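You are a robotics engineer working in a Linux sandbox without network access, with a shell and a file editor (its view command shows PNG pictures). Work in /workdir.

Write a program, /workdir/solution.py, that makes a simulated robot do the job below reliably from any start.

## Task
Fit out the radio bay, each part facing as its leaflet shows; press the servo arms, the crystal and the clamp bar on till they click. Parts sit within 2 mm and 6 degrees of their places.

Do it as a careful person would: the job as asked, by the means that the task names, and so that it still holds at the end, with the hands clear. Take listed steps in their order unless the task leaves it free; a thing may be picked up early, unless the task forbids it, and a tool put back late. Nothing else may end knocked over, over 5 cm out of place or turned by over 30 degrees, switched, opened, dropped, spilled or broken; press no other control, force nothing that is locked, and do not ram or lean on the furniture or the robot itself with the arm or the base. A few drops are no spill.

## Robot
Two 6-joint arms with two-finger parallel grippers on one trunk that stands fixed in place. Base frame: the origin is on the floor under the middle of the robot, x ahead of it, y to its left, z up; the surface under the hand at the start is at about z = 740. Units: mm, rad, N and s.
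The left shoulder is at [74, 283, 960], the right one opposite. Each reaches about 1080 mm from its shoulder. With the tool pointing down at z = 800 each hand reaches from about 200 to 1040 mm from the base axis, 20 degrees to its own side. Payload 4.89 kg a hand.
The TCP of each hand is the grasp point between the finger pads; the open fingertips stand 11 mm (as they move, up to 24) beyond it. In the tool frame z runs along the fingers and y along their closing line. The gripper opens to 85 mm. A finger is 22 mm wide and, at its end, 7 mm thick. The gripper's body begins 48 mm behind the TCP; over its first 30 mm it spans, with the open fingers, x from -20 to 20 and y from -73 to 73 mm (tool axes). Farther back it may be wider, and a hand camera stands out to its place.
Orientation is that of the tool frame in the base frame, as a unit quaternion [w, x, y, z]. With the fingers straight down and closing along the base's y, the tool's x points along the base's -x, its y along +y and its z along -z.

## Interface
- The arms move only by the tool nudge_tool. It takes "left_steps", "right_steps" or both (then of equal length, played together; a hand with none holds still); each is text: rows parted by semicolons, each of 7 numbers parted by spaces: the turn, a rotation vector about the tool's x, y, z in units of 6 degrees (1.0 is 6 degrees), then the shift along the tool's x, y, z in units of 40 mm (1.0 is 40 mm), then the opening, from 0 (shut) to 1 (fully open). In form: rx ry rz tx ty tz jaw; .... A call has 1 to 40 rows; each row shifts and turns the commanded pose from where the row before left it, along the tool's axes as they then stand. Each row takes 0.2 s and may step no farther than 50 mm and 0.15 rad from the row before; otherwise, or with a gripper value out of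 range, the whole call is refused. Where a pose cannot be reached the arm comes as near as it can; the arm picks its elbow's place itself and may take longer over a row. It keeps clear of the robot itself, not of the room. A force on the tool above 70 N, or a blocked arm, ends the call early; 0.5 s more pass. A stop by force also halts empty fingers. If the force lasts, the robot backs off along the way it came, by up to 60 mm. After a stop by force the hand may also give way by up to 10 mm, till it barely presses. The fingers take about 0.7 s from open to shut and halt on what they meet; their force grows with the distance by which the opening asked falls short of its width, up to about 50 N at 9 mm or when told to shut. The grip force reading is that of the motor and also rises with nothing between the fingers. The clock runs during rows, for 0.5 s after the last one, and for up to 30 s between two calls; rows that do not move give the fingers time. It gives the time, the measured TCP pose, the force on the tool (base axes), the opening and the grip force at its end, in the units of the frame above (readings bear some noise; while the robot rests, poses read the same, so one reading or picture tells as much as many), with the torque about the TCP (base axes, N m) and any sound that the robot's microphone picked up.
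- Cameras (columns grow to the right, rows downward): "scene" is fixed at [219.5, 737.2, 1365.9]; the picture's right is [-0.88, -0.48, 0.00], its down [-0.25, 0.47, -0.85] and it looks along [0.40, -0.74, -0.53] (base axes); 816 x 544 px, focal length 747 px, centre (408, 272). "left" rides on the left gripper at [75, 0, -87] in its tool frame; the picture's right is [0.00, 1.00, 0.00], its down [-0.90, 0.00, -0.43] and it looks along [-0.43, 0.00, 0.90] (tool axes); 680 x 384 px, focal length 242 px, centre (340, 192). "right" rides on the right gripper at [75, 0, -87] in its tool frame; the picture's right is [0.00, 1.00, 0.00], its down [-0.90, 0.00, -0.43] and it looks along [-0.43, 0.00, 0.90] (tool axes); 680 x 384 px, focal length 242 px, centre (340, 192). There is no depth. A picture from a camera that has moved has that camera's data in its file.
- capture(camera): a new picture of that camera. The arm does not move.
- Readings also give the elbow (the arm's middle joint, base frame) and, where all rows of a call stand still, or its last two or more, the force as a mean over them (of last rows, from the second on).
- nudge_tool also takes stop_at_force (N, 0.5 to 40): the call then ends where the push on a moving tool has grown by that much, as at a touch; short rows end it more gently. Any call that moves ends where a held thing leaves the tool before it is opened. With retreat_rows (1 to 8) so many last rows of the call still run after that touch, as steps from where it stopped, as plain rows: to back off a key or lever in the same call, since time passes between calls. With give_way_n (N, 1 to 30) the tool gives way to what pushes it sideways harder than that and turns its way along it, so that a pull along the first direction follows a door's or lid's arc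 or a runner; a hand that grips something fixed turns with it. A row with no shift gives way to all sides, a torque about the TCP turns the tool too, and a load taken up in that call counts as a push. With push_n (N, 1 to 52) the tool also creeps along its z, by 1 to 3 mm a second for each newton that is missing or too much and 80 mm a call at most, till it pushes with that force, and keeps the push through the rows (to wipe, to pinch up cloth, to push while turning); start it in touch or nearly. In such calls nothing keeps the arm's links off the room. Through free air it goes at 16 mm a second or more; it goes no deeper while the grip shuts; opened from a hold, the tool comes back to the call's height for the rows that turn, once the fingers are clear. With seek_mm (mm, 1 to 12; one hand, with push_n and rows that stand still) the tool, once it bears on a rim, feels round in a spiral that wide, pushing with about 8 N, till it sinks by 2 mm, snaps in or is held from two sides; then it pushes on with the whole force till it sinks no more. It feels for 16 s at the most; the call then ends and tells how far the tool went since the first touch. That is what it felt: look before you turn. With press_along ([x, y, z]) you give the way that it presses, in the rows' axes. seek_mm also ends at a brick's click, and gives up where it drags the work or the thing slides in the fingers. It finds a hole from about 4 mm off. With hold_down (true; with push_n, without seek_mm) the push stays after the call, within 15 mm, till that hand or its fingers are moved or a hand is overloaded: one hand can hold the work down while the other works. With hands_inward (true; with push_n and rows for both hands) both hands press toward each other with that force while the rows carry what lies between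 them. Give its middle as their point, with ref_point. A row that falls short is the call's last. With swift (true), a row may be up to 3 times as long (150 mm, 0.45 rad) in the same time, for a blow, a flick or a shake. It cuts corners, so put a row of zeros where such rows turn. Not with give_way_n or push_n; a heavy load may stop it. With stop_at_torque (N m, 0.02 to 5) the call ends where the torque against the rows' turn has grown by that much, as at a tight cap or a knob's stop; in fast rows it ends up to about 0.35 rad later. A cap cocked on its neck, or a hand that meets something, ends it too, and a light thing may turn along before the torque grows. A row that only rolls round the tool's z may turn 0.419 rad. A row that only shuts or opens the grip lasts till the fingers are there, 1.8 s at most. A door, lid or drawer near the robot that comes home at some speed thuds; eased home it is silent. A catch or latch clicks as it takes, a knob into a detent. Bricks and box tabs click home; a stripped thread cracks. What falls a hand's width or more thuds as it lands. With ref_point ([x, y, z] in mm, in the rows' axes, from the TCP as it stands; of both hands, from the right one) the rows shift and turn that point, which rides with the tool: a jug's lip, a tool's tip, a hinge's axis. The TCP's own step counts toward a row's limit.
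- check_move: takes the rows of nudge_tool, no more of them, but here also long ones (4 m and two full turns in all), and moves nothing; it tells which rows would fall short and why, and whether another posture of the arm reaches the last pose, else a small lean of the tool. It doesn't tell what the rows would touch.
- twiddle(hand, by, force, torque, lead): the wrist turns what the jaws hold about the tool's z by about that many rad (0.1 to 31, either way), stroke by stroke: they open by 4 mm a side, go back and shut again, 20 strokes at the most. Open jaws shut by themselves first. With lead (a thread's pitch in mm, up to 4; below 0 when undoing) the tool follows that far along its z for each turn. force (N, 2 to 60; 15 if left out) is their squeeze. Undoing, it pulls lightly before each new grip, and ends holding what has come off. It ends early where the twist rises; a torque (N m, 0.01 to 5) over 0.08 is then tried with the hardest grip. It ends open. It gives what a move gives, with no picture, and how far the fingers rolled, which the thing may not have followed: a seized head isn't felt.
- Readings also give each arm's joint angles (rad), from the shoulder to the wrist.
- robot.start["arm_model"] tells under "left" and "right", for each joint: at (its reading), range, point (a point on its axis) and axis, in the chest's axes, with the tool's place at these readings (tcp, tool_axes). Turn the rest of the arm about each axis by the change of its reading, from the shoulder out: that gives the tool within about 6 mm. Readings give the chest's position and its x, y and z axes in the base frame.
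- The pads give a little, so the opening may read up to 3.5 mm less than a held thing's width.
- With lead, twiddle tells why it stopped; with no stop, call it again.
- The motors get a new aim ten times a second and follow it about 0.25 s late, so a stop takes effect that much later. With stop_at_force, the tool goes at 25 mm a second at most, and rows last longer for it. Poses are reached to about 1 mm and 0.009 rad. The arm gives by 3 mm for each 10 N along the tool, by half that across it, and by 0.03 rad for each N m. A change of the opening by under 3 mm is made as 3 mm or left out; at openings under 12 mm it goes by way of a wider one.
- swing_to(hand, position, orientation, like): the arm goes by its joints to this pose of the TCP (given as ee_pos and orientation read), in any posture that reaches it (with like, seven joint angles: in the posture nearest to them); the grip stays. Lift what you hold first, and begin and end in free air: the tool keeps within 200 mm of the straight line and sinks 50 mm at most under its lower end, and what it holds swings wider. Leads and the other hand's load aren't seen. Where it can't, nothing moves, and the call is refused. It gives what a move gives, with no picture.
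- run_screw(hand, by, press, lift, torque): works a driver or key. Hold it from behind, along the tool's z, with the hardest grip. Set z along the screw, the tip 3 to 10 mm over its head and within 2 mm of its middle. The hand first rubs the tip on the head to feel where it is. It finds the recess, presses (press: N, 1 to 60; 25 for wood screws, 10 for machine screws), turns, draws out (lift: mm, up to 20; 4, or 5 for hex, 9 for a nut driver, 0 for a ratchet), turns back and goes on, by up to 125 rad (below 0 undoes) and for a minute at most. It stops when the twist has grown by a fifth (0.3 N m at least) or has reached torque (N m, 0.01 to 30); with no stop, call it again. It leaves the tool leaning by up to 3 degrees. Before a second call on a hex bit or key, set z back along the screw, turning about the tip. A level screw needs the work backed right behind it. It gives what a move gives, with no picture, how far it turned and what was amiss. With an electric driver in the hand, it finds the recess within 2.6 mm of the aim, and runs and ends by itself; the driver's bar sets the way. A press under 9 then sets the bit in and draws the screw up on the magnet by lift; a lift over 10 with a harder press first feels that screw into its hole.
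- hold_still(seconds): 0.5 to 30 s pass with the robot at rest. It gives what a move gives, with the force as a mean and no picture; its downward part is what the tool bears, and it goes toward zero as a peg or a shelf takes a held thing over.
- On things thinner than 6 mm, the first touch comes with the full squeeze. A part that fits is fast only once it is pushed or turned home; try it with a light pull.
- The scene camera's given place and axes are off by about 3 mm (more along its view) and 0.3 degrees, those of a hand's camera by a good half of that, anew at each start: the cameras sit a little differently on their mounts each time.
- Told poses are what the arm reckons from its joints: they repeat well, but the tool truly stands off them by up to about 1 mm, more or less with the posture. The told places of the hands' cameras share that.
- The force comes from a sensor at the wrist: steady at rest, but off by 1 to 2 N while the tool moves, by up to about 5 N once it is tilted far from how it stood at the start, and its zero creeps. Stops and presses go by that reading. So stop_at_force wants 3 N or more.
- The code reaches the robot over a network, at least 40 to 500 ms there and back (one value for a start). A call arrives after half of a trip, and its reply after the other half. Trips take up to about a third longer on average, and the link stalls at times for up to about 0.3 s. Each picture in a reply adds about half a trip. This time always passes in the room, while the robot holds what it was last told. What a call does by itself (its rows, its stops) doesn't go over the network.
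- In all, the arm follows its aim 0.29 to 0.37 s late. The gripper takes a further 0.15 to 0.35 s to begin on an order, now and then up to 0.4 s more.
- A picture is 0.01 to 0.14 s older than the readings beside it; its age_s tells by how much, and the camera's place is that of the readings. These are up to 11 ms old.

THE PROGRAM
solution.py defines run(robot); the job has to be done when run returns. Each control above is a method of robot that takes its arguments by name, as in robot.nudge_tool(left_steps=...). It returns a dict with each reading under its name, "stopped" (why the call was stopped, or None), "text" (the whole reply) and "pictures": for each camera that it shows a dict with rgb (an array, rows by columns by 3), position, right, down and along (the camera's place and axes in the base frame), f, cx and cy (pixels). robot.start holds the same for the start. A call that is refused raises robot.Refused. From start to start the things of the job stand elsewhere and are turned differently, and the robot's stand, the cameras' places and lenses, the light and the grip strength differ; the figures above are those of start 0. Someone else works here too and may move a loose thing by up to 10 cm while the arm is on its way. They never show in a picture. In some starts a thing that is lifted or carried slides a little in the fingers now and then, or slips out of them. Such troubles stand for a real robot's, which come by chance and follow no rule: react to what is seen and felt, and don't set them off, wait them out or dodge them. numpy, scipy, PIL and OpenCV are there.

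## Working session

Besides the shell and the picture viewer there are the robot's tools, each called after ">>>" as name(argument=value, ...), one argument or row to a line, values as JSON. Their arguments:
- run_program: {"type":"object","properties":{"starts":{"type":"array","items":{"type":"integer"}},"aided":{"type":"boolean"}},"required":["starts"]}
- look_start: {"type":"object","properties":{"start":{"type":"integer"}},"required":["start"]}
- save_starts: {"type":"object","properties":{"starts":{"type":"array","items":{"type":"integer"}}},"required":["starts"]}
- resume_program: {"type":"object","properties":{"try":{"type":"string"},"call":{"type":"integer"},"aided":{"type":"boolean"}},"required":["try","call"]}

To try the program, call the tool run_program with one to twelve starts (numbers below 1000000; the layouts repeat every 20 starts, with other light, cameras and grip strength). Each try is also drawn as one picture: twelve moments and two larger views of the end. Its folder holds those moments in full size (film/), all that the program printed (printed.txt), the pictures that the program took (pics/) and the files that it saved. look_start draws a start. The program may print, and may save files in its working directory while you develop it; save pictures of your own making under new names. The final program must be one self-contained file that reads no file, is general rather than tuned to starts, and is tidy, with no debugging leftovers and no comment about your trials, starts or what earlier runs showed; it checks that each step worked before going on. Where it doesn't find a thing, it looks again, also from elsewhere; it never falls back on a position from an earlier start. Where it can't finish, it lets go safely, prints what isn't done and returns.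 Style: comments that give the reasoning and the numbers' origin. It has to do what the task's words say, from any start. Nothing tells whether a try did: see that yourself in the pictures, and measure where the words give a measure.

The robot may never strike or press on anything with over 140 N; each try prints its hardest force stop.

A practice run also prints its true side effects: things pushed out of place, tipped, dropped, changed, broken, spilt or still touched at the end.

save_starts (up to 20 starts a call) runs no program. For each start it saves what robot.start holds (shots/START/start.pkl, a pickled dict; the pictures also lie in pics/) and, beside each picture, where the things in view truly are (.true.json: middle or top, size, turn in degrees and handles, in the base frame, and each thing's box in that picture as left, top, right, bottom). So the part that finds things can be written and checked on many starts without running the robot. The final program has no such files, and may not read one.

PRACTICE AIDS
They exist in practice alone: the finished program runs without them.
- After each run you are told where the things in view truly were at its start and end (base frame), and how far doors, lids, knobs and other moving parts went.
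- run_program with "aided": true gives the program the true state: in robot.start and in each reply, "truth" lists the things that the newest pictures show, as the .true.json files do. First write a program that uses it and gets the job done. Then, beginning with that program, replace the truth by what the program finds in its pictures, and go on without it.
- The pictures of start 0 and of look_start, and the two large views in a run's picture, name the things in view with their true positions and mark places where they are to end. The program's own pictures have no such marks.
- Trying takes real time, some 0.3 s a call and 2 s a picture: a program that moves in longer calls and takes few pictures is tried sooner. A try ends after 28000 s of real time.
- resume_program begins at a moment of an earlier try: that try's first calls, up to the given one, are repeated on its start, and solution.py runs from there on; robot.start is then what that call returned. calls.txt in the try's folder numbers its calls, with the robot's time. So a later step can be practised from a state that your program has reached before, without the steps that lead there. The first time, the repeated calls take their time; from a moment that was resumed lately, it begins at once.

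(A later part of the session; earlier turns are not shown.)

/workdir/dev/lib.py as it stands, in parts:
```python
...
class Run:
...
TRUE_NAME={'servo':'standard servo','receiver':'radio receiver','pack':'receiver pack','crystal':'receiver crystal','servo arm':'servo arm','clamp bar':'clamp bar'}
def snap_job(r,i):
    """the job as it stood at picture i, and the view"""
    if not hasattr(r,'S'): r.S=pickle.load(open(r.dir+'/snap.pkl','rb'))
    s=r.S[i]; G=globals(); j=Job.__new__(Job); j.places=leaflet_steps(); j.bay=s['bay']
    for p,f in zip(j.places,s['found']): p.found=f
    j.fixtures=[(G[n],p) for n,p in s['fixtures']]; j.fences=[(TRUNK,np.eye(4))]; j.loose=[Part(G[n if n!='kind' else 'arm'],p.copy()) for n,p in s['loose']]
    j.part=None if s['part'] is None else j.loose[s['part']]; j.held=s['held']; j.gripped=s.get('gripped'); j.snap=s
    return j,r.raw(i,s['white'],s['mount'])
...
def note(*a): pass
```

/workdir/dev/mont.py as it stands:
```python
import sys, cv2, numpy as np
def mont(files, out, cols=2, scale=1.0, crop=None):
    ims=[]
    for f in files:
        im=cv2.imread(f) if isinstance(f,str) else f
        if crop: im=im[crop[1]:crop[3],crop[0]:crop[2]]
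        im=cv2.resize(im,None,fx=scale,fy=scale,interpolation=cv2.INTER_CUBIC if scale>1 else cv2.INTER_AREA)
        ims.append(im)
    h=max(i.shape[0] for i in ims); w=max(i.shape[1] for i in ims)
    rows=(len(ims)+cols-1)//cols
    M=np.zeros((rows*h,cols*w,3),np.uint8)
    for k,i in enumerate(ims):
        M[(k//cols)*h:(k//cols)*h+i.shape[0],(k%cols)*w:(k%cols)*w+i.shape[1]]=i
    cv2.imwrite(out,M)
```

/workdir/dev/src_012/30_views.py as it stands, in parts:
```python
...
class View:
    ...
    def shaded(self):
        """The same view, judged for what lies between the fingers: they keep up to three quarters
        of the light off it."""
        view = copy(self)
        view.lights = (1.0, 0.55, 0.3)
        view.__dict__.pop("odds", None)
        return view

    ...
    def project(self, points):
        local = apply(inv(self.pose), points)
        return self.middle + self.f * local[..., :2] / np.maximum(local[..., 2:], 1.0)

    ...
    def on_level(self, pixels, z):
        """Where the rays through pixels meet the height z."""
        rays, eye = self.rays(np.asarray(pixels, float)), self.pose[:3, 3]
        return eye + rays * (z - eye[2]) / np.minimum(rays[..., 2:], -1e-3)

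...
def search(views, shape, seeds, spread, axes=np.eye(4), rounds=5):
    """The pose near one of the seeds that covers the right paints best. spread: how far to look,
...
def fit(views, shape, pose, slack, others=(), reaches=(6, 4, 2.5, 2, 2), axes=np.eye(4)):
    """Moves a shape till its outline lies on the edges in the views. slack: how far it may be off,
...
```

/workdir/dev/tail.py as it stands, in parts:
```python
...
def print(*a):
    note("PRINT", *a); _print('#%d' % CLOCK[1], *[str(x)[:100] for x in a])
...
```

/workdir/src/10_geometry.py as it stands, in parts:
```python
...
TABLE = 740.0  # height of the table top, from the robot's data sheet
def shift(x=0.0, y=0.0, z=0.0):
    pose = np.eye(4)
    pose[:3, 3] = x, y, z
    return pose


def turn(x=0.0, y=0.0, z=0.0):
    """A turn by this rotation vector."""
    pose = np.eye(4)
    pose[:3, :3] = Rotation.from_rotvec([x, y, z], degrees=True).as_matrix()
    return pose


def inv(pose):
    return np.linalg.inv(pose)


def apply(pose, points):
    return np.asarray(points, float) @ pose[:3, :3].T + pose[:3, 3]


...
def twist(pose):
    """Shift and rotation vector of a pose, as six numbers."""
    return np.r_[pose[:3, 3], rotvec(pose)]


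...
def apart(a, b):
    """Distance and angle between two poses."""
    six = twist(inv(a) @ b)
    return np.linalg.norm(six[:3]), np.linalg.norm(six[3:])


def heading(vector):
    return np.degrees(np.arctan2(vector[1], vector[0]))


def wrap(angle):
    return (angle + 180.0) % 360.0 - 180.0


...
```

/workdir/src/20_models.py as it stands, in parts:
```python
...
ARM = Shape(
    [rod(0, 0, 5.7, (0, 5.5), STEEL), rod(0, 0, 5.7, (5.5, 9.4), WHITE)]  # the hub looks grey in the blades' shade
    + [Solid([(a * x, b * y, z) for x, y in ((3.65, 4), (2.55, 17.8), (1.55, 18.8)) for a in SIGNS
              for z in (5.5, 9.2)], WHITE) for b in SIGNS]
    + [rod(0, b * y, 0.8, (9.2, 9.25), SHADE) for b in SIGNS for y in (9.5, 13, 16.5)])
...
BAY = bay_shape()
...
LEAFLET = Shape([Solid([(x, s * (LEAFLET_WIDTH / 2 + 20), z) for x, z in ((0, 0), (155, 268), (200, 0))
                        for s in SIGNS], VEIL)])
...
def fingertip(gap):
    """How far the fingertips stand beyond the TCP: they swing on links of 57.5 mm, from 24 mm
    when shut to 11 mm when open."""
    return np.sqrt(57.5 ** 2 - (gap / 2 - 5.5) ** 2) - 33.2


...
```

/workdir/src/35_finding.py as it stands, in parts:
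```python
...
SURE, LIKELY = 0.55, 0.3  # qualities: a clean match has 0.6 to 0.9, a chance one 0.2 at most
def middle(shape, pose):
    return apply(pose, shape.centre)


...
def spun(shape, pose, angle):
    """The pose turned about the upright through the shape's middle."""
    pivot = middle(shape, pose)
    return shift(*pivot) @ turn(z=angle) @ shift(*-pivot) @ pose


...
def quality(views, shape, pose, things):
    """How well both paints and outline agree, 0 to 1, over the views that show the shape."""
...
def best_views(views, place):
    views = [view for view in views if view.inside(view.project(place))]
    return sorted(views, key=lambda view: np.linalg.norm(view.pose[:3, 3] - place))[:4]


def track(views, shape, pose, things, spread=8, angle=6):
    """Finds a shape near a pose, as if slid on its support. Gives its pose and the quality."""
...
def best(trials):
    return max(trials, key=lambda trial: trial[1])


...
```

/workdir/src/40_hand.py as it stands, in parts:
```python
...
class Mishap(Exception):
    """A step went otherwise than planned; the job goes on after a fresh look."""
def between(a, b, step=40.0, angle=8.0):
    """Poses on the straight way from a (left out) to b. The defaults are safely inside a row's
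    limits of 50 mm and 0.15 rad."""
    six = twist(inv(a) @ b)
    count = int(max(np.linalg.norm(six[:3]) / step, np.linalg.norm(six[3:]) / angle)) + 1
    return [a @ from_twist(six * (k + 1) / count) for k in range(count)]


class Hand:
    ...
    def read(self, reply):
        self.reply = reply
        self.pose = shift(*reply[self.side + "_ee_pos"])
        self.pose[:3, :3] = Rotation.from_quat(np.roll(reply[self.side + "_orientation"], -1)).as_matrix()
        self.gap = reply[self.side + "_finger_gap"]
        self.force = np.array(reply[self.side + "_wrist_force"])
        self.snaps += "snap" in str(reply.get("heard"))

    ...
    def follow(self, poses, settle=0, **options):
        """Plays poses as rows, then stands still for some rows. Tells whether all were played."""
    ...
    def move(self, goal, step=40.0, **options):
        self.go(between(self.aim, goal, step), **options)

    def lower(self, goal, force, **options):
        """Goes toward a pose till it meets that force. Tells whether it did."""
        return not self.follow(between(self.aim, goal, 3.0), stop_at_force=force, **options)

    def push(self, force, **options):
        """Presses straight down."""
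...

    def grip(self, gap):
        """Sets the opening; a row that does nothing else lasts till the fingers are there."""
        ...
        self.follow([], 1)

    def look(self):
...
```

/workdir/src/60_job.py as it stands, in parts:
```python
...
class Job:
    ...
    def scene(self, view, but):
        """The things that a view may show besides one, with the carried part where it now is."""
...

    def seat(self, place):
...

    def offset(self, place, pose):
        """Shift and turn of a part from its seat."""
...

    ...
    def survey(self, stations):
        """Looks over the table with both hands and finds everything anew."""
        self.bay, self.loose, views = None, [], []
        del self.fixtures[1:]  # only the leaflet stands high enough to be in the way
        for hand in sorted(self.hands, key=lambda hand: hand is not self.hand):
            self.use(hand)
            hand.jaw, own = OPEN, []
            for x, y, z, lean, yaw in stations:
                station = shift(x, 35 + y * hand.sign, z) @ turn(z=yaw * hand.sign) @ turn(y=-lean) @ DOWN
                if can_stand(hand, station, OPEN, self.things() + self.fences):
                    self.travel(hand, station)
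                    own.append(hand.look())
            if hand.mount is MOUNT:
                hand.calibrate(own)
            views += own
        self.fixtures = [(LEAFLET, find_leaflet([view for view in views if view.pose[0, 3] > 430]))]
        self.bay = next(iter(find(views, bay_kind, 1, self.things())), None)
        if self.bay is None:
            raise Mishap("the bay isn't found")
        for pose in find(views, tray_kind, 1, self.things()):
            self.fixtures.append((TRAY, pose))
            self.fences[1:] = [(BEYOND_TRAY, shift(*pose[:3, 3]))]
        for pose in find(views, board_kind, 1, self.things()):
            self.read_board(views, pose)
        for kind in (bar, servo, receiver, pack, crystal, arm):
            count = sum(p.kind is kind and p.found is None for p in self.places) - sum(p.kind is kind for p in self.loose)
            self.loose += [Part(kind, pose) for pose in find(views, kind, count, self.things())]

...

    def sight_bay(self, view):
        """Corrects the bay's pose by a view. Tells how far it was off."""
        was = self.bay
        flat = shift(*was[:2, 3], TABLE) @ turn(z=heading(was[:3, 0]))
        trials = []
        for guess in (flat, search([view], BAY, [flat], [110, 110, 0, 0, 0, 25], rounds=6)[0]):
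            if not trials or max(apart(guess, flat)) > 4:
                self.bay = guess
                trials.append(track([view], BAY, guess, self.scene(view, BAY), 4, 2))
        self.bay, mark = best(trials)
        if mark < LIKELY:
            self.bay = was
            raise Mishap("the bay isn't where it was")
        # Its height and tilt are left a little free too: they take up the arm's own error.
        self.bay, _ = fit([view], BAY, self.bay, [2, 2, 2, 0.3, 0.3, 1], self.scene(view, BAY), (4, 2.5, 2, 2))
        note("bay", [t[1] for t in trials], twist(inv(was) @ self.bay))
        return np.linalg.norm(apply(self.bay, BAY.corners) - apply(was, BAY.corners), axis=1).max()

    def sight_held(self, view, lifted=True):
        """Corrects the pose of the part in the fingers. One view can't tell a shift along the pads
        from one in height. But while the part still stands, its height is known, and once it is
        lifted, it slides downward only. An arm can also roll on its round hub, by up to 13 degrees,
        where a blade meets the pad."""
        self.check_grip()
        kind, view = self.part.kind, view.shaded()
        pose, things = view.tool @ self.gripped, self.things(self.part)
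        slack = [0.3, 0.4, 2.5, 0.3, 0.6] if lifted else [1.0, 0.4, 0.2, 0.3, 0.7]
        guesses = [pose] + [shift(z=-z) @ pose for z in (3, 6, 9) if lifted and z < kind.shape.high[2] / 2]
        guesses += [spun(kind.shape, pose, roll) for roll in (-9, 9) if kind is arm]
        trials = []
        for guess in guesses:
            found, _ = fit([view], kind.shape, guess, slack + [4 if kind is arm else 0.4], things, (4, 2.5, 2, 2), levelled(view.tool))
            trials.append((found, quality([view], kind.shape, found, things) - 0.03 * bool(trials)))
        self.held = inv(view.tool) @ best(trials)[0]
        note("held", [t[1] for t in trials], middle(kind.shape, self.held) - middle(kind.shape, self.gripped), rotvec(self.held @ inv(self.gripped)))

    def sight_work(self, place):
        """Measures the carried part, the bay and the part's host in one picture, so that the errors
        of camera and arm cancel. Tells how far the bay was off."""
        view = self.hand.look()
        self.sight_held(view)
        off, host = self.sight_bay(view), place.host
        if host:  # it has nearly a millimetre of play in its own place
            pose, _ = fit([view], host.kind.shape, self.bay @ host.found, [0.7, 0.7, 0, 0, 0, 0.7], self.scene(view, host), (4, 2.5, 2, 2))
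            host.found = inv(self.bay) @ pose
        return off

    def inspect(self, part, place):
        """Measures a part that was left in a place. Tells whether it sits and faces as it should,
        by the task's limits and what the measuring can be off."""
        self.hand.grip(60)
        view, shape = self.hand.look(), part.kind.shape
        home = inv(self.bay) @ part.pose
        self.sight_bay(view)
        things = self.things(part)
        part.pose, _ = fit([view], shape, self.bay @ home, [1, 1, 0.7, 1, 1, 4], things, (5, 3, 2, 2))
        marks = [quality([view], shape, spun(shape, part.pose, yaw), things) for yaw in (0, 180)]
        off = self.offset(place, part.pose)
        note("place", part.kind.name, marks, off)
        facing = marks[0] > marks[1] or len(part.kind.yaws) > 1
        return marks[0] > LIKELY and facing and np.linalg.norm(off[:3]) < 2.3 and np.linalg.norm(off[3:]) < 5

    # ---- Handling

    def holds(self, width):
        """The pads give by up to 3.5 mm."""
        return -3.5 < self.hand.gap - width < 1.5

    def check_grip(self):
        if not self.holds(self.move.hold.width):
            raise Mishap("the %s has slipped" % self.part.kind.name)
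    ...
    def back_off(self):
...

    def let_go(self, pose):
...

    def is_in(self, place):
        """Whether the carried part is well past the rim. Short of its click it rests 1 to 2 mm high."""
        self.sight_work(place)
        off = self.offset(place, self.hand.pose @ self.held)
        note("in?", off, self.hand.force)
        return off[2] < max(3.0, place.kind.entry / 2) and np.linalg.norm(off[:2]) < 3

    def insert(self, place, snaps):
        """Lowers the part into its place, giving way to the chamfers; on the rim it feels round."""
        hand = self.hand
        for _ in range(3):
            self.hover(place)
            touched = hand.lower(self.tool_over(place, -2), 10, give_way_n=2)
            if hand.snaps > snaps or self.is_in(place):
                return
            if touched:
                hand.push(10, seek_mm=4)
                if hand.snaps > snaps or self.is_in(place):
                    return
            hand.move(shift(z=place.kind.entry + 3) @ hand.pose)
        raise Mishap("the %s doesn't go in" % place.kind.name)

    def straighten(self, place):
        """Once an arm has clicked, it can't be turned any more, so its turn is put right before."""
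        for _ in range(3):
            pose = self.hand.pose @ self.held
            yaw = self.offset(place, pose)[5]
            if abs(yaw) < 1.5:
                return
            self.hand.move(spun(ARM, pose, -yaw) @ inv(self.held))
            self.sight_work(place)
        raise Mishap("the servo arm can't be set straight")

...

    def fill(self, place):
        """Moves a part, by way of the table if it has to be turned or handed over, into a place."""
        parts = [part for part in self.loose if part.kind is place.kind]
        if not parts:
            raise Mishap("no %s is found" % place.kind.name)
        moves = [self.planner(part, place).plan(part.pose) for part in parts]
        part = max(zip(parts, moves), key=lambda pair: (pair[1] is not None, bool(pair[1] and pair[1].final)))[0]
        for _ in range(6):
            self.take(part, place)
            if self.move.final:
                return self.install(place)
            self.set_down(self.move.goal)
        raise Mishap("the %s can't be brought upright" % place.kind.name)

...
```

View /workdir/dev/m1.png

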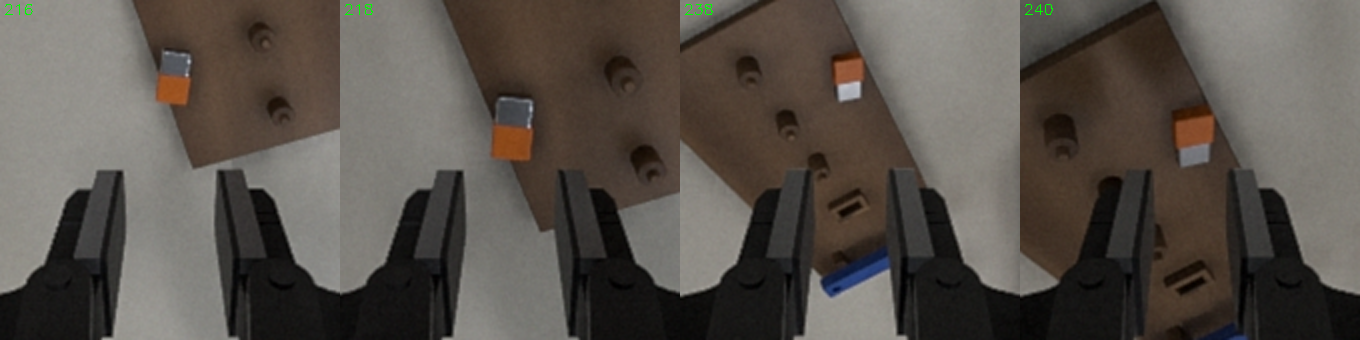

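```bash
cd /workdir && cat > dev/sub.py <<'E'
def sub(f,a,b):
    f='/workdir/src/'+[x for x in __import__('os').listdir('/workdir/src') if x.startswith(str(f))][0]
    s=open(f).read(); assert s.count(a)==1,(f,s.count(a),a); open(f,'w').write(s.replace(a,b))
def swap(f,a,b,new):
    f='/workdir/src/'+[x for x in __import__('os').listdir('/workdir/src') if x.startswith(str(f))][0]
    s=open(f).read(); i=s.index(a); j=s.index(b,i+1) if b else len(s); open(f,'w').write(s[:i]+new+s[j:])
E
python - <<'E'
exec(open('dev/sub.py').read())
sub(60,'''            views += own
        self.fixtures = [(LEAFLET''','''            views += own
        self.find_all(views)

    def find_all(self, views):
        self.fixtures = [(LEAFLET''')
swap(60,'    def sight_bay(','    def sight_held(','''    def sight_bay(self, view, place):
        """Corrects the bay's pose by a view, most exactly at one place. Tells how far it was off."""
        was, trials = self.bay, []
        for guess in (was, search([view], BAY, [was], [110, 110, 0, 0, 0, 25], rounds=6)[0]):
            if not trials or max(apart(guess, was)) > 4:
                self.bay = guess
                trials.append(track([view], BAY, guess, self.scene(view, BAY), 4, 2))
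        self.bay, mark = best(trials)
        if mark < LIKELY:
            self.bay = was
            raise Mishap("the bay isn't where it was")
        # With height and tilt free, the outline fits best, but the camera judges distance to 2 mm
        # only. So the bay is then slid along the line of sight to the place till it stands on the table.
        free, _ = fit([view], BAY, self.bay, [2, 2, 2, 0.3, 0.3, 1], self.scene(view, BAY), (4, 2.5, 2, 2))
        rim = apply(inv(self.bay) @ self.seat(place), [0, 0, place.kind.entry])
        self.bay = shift(*view.on_level(view.project(apply(free, rim)), TABLE + rim[2])) @ turn(z=heading(free[:3, 0])) @ shift(*-rim)
        note("bay", [t[1] for t in trials], twist(inv(was) @ self.bay))
        return np.linalg.norm(apply(self.bay, BAY.corners) - apply(was, BAY.corners), axis=1).max()

''')
sub(60,"self.sight_bay(view), place.host","self.sight_bay(view, place), place.host")
swap(60,'    def inspect(','    # ---- Handling','''    def inspect(self, part, place):
        """Measures a part that was left in a place. Tells whether it sits and faces as it should,
        by the task's limits less what the measuring can be off."""
        self.hand.grip(60)
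        view, shape = self.hand.look(), part.kind.shape
        home = inv(self.bay) @ part.pose
        self.sight_bay(view, place)
        view, things = view.shaded(), self.things(part)
        guesses = [spun(shape, self.bay @ home, yaw) for yaw in ((0, -10, 10) if part.kind is arm else (0,))]
        fits = [fit([view], shape, guess, [1, 1, 0.3, 1, 1, 4], things, (5, 3, 2, 2))[0] for guess in guesses]
        part.pose, mark = best([(pose, quality([view], shape, pose, things)) for pose in fits])
        facing = len(part.kind.yaws) > 1 or mark > quality([view], shape, spun(shape, part.pose, 180), things)
        off = self.offset(place, part.pose)
        note("place", part.kind.name, mark, facing, off)
        return mark > LIKELY and facing and np.linalg.norm(off[:3]) < 1.8 and np.linalg.norm(off[3:5]) < 4, off[5]

''')
swap(60,'    def is_in(','    def insert(','''    def is_in(self, place):
        """Whether the carried part is past the rim, which holds it up by 3.5 mm at the least."""
        self.sight_work(place)
        off = self.offset(place, self.hand.pose @ self.held)
        note("in?", off, self.hand.force)
        return off[2] < max(2.3, place.kind.entry / 2) and np.linalg.norm(off[:2]) < 3

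''')
swap(60,'    def straighten(','    def fill(','''    def straighten(self, part, place):
        """Turns an arm on its shaft, which is possible only before the click."""
        hand, grasp = self.hand, self.move.grasp
        pose = flattened(part.pose, self.seat(place))
        hand.jaw = self.move.gap
        hand.move(pose @ grasp @ shift(z=-15), stop_at_force=6)
        hand.move(pose @ grasp, stop_at_force=6)
        hand.grip(0)
        part.pose = spun(ARM, pose, -self.offset(place, pose)[5])
        hand.follow(between(hand.aim, part.pose @ grasp), 2)
        hand.grip(self.move.gap)
        self.back_off()

    def press(self, part):
        """Presses on a part's top, harder and harder till a click is heard. Between the pads it
        would slide from some 25 N on, so the shut fingertips do it."""
        hand, snaps = self.hand, self.hand.snaps
        hand.grip(0)
        top = apply(part.pose, [0, 0, part.kind.shape.high[2]])
        tips = shift(*top - hand.aim[:3, 3]) @ hand.aim @ shift(z=-fingertip(0))
        hand.move(shift(z=6) @ tips, stop_at_force=6)
        hand.lower(shift(z=-3) @ tips, 5)
        for force in (20, 30, 40, 52):
            if hand.snaps == snaps:
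                hand.push(force)
                note("pushed", force, hand.force, hand.pose[2, 3], hand.snaps > snaps)
        self.back_off()

    def install(self, place):
        hand, part, kind, snaps = self.hand, self.part, place.kind, self.hand.snaps
        sits, yaw = False, 0.0
        try:
            self.insert(place, snaps)
            self.let_go(self.seat(place) @ self.move.goal)
            sits, yaw = self.inspect(part, place)
            for _ in range(3):
                if kind is arm and sits and abs(yaw) > 2.5 and hand.snaps == snaps:
                    self.straighten(part, place)
                    sits, yaw = self.inspect(part, place)
            if kind.clicks and sits and abs(yaw) < 4 and hand.snaps == snaps:
                self.press(part)
                sits, yaw = self.inspect(part, place)
        finally:  # what has clicked stays: pulling at it would lift what it sits on
            good = sits and abs(yaw) < 5
            if hand.snaps > snaps if kind.clicks else good:
                place.found = inv(self.bay) @ (flattened(part.pose, self.seat(place)) if good else self.seat(place))
                place.checked = good
                self.loose.remove(part)
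        if place.found is None:
            raise Mishap("the %s isn't home" % kind.name)

''')
sub(10,'def wrap(angle):','''def flattened(pose, level):
    """The pose set upright at the height of another."""
    return shift(*pose[:2, 3], level[2, 3]) @ turn(z=heading(pose[:3, 0]))


def wrap(angle):''')
E
cat > dev/t18.py <<'E'
# reruns find_all on every logged survey and compares the loose parts with the truth
exec(open('/workdir/dev/lib.py').read())
def surveys(r):
    snap_job(r,[k for k,l in enumerate(r.log) if l[0]=='capture'][1]); G=[]; last=None
    for i in sorted(r.S):
        by=r.S[i]['by']
        if by=='survey':
            if last!='survey' or any(l.startswith('#%d '%G[-1][-1]) and (' survey ' in l or 'PRINT' in l) for l in r.notes): G.append([])
            G[-1].append(i)
        last=by
    return G
def check(r,ids):
    j,_=snap_job(r,ids[-1]); V=[r.view(i) for i in ids]; j.loose=[]; j.bay=None; j.part=None; t0=time.time()
    try: j.find_all(V)
    except Mishap as m: return str(m),j,V
    TR={}
    for i in ids:
        for t in r.log[i][2]['truth']: TR[t['name'],tuple(t['centre'])]=t
    out=''
    for kind in (bar,servo,receiver,pack,crystal,arm):
        ps=[p for p in j.loose if p.kind is kind]
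        if len(ps)<sum(p.kind is kind and p.found is None for p in j.places): out+=' MISSING-'+kind.name
        for p in ps:
            c=middle(kind.shape,p.pose); ts=[t for t in TR.values() if t['name']==TRUE_NAME[kind.name]]
            t=min(ts,key=lambda t:np.linalg.norm(t['centre']-c)); e=c-t['centre']; tilt=np.degrees(np.arccos(np.clip(p.pose[2,2],-1,1)))
            if np.linalg.norm(e)>2.8 or abs(tilt-t['tilt'])>10: out+=' %s e%s tilt %.0f/%.0f at %s q%.2f;'%(kind.name,e.round(),tilt,t['tilt'],t['centre'],quality(best_views(V,c),kind.shape,p.pose,j.things(p)))
    return out+' %.0fs'%(time.time()-t0),j,V
if __name__=='__main__' and sys.argv[0].endswith('t18.py'):
  for a in sys.argv[1:]:
    tag,_,sel=a.partition(':'); r=Run(tag)
    for n,ids in enumerate(surveys(r)):
        if not sel or str(n) in sel.split(','): print(tag,n,ids[-1],len(ids),check(r,ids)[0],flush=True)
E
cat > dev/two.sh <<'E'
#!/bin/bash
# usage: two.sh script "args a" "args b"
export OMP_NUM_THREADS=1 OPENBLAS_NUM_THREADS=1
cd /workdir; python $1 $2 > /tmp/a.txt 2>&1 & python $1 $3 > /tmp/b.txt 2>&1; wait; cat /tmp/a.txt /tmp/b.txt
E
chmod +x dev/two.sh; dev/two.sh dev/t18.py "start212" "start207 start204 start209"
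```

```text
start212 0 13 6  10s
start212 1 56 6  crystal e[1. 5. 0.] tilt 0/90 at [504.0, 138.0, 751.0] q0.50; 12s
start212 2 235 6  crystal e[ 1.  0. -0.] tilt 62/90 at [500.0, 138.0, 751.0] q0.66; 9s
start212 3 281 18  17s
start212 4 329 18  crystal e[-1. -7.  1.] tilt 90/90 at [424.0, 199.0, 743.0] q0.63; 18s
start207 0 13 6  12s
start207 1 227 6  9s
start204 0 13 6  servo e[ 0.  0. -9.] tilt 171/0 at [876.0, 182.0, 762.0] q0.64; 14s
start204 1 189 6  servo arm e[-0.  1.  1.] tilt 16/0 at [719.0, -166.0, 803.0] q0.72; 13s
start204 2 248 6  9s
start209 0 13 6  crystal e[-4.  8. -3.] tilt 53/70 at [586.0, 209.0, 748.0] q0.63; 17s
start209 1 164 6  15s
```

```bash
cd /workdir && ls -la . src dev && wc -l src/* && cat dev/build.sh dev/tail.py
```

```text
.:
total 116
drwxr-xr-x  9 agent agent  4096 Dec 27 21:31 .
drwxr-xr-x 22 root  root   4096 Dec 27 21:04 ..
drwxr-xr-x  2 agent agent  4096 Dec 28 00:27 __pycache__
drwxr-xr-x  3 agent agent  4096 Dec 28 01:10 dev
drwxr-xr-x  2 agent agent  4096 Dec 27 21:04 pics
drwxr-xr-x 47 agent agent  4096 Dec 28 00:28 runs
drwxr-xr-x 22 agent agent  4096 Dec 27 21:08 shots
-rw-r--r--  1 agent agent 78939 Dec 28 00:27 solution.py
drwxr-xr-x  2 agent agent  4096 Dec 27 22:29 src
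drwxr-xr-x  3 agent agent  4096 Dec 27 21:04 start0

dev:
total 221140
drwxr-xr-x 3 agent agent      4096 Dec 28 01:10 .
drwxr-xr-x 9 agent agent      4096 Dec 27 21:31 ..
-rw-r--r-- 1 agent agent      1281 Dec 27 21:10 base0.py
-rw-r--r-- 1 agent agent      1203 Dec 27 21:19 base1.py
-rwxr-xr-x 1 agent agent       243 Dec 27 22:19 both.sh
-rwxr-xr-x 1 agent agent       186 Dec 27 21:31 build.sh
-rw-r--r-- 1 agent agent   5910657 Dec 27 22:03 colours.pkl
-rw-r--r-- 1 agent agent      3026 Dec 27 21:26 common.py
-rw-r--r-- 1 agent agent      5163 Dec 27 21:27 dimfit.py
-rw-r--r-- 1 agent agent      2589 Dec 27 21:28 dims.json
-rw-r--r-- 1 agent agent      4605 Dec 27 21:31 exp1.py
-rw-r--r-- 1 agent agent      3187 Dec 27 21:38 exp2.py
-rw-r--r-- 1 agent agent      4692 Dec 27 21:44 exp3.py
-rw-r--r-- 1 agent agent      1118 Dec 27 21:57 exp4.py
-rw-r--r-- 1 agent agent      4708 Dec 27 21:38 expbase.py
-rw-r--r-- 1 agent agent      9319 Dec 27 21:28 fit005.pkl
-rw-r--r-- 1 agent agent 219288816 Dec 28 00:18 held.pkl
-rw-r--r-- 1 agent agent      4560 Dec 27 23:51 heldlist.pkl
-rw-r--r-- 1 agent agent      6706 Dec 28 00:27 lib.py
-rw-r--r-- 1 agent agent    524921 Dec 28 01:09 m1.png
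-rw-r--r-- 1 agent agent    407873 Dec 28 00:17 m2.png
-rw-r--r-- 1 agent agent      1036 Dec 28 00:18 mkheld.py
-rw-r--r-- 1 agent agent      3427 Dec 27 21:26 models_p.py
-rw-r--r-- 1 agent agent       632 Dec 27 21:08 mont.py
-rw-r--r-- 1 agent agent       289 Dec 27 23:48 pics.py
-rwxr-xr-x 1 agent agent       220 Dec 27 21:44 pr.sh
-rw-r--r-- 1 agent agent       780 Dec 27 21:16 rect.py
-rw-r--r-- 1 agent agent       144 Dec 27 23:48 show.py
-rw-r--r-- 1 agent agent      1677 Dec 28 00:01 snap.py
-rw-r--r-- 1 agent agent     73774 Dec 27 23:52 solution_012.py
drwxr-xr-x 2 agent agent      4096 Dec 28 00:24 src_012
-rw-r--r-- 1 agent agent       444 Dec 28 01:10 sub.py
-rw-r--r-- 1 agent agent       992 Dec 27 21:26 t1.py
-rw-r--r-- 1 agent agent      1662 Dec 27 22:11 t10.py
-rw-r--r-- 1 agent agent      1679 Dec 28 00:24 t11.py
-rw-r--r-- 1 agent agent       939 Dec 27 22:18 t12.py
-rw-r--r-- 1 agent agent      1875 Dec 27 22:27 t13.py
-rw-r--r-- 1 agent agent      1260 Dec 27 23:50 t14.py
-rw-r--r-- 1 agent agent      1109 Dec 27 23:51 t15.py
-rw-r--r-- 1 agent agent      1898 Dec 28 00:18 t16.py
-rw-r--r-- 1 agent agent       999 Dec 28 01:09 t17.py
-rw-r--r-- 1 agent agent      1805 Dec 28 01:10 t18.py
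-rw-r--r-- 1 agent agent       987 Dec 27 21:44 t2.py
-rw-r--r-- 1 agent agent       549 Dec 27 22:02 t3.py
-rw-r--r-- 1 agent agent      1634 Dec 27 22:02 t4.py
-rw-r--r-- 1 agent agent       713 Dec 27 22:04 t5.py
-rw-r--r-- 1 agent agent       699 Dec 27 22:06 t6.py
-rw-r--r-- 1 agent agent       303 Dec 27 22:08 t7.py
-rw-r--r-- 1 agent agent       534 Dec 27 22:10 t8.py
-rw-r--r-- 1 agent agent      1674 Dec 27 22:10 t9.py
-rw-r--r-- 1 agent agent      2187 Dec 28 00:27 tail.py
-rwxr-xr-x 1 agent agent       211 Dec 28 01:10 two.sh

src:
total 100
drwxr-xr-x 2 agent agent  4096 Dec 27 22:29 .
drwxr-xr-x 9 agent agent  4096 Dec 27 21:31 ..
-rw-r--r-- 1 agent agent  7866 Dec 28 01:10 10_geometry.py
-rw-r--r-- 1 agent agent  9080 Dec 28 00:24 20_models.py
-rw-r--r-- 1 agent agent 13653 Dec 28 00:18 30_views.py
-rw-r--r-- 1 agent agent  8304 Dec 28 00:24 35_finding.py
-rw-r--r-- 1 agent agent  7232 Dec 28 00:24 40_hand.py
-rw-r--r-- 1 agent agent  9554 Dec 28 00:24 50_planning.py
-rw-r--r-- 1 agent agent 21884 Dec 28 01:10 60_job.py
  188 src/10_geometry.py
  167 src/20_models.py
  251 src/30_views.py
  161 src/35_finding.py
  140 src/40_hand.py
  195 src/50_planning.py
  433 src/60_job.py
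 1535 total
#!/bin/bash
# usage: build.sh tail.py [tail2.py]  -> solution.py = src/* + tails
cd /workdir; cat src/[0-9]*.py "$@" > solution.py; python -m py_compile solution.py && wc -l solution.py


# ---- development only
import pickle, time, sys
np.set_printoptions(precision=2, suppress=True, linewidth=220)
CLOCK = [0.0, 0]; NOTES = []
def note(*a):
    def f(x):
        if isinstance(x, (float, np.floating)): return "%.2f" % x
        if isinstance(x, (list, tuple)): return "[" + " ".join(f(v) for v in x) + "]"
        return str(x)
    NOTES.append(" ".join(["#%d %.0fs" % (CLOCK[1], CLOCK[0])] + [f(x) for x in a]))
_print = print
def print(*a):
    note("PRINT", *a); _print('#%d' % CLOCK[1], *[str(x)[:100] for x in a])
JOB, SNAP = [], {}
NAMES_ = {id(v): k for k, v in list(globals().items()) if isinstance(v, (Shape, Kind))}
def snapshot(j, by):
    m = j.move
    return dict(by=by, bay=j.bay, found=[p.found for p in j.places], loose=[(NAMES_[id(p.kind)], p.pose.copy()) for p in j.loose],
        fixtures=[(NAMES_[id(a)], b) for a, b in j.fixtures], part=j.loose.index(j.part) if j.part in j.loose else None,
        held=None if j.held is None else j.held.copy(), gripped=j.gripped,
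        move=m and dict(grasp=m.grasp, gap=m.gap, goal=m.goal, final=m.final, width=m.hold.width), mount=j.hand.mount, white=j.hand.white)
_init = Job.__init__
def _hook(s, robot): _init(s, robot); JOB.append(s)
Job.__init__ = _hook
class Recorder:
    def __init__(s, robot): s.robot, s.start, s.log, s.Refused = robot, robot.start, [], robot.Refused
    def __getattr__(s, name):
        def call(**kw):
            r = getattr(s.robot, name)(**kw)
            if name == "capture" and JOB: SNAP[len(s.log)] = snapshot(JOB[0], sys._getframe(2).f_code.co_name)
            CLOCK[0] = r.get("t", CLOCK[0])
            q = dict(r)
            if q.get("pictures"): q["pictures"] = {k: dict(p, rgb=cv2.imencode(".png", p["rgb"])[1]) for k, p in q["pictures"].items()}
            s.log.append((name, kw, q)); CLOCK[1] = len(s.log) - 1
            if r.get("heard"): note("HEARD", r["heard"])
            return r
        return call
_run = run
def run(robot):
    rec = Recorder(robot)
    try: _run(rec)
    finally:
        pickle.dump((robot.start, rec.log), open("log.pkl", "wb")); pickle.dump(SNAP, open("snap.pkl", "wb")); open("notes.txt", "w").write("\n".join(NOTES) + "\n")
```

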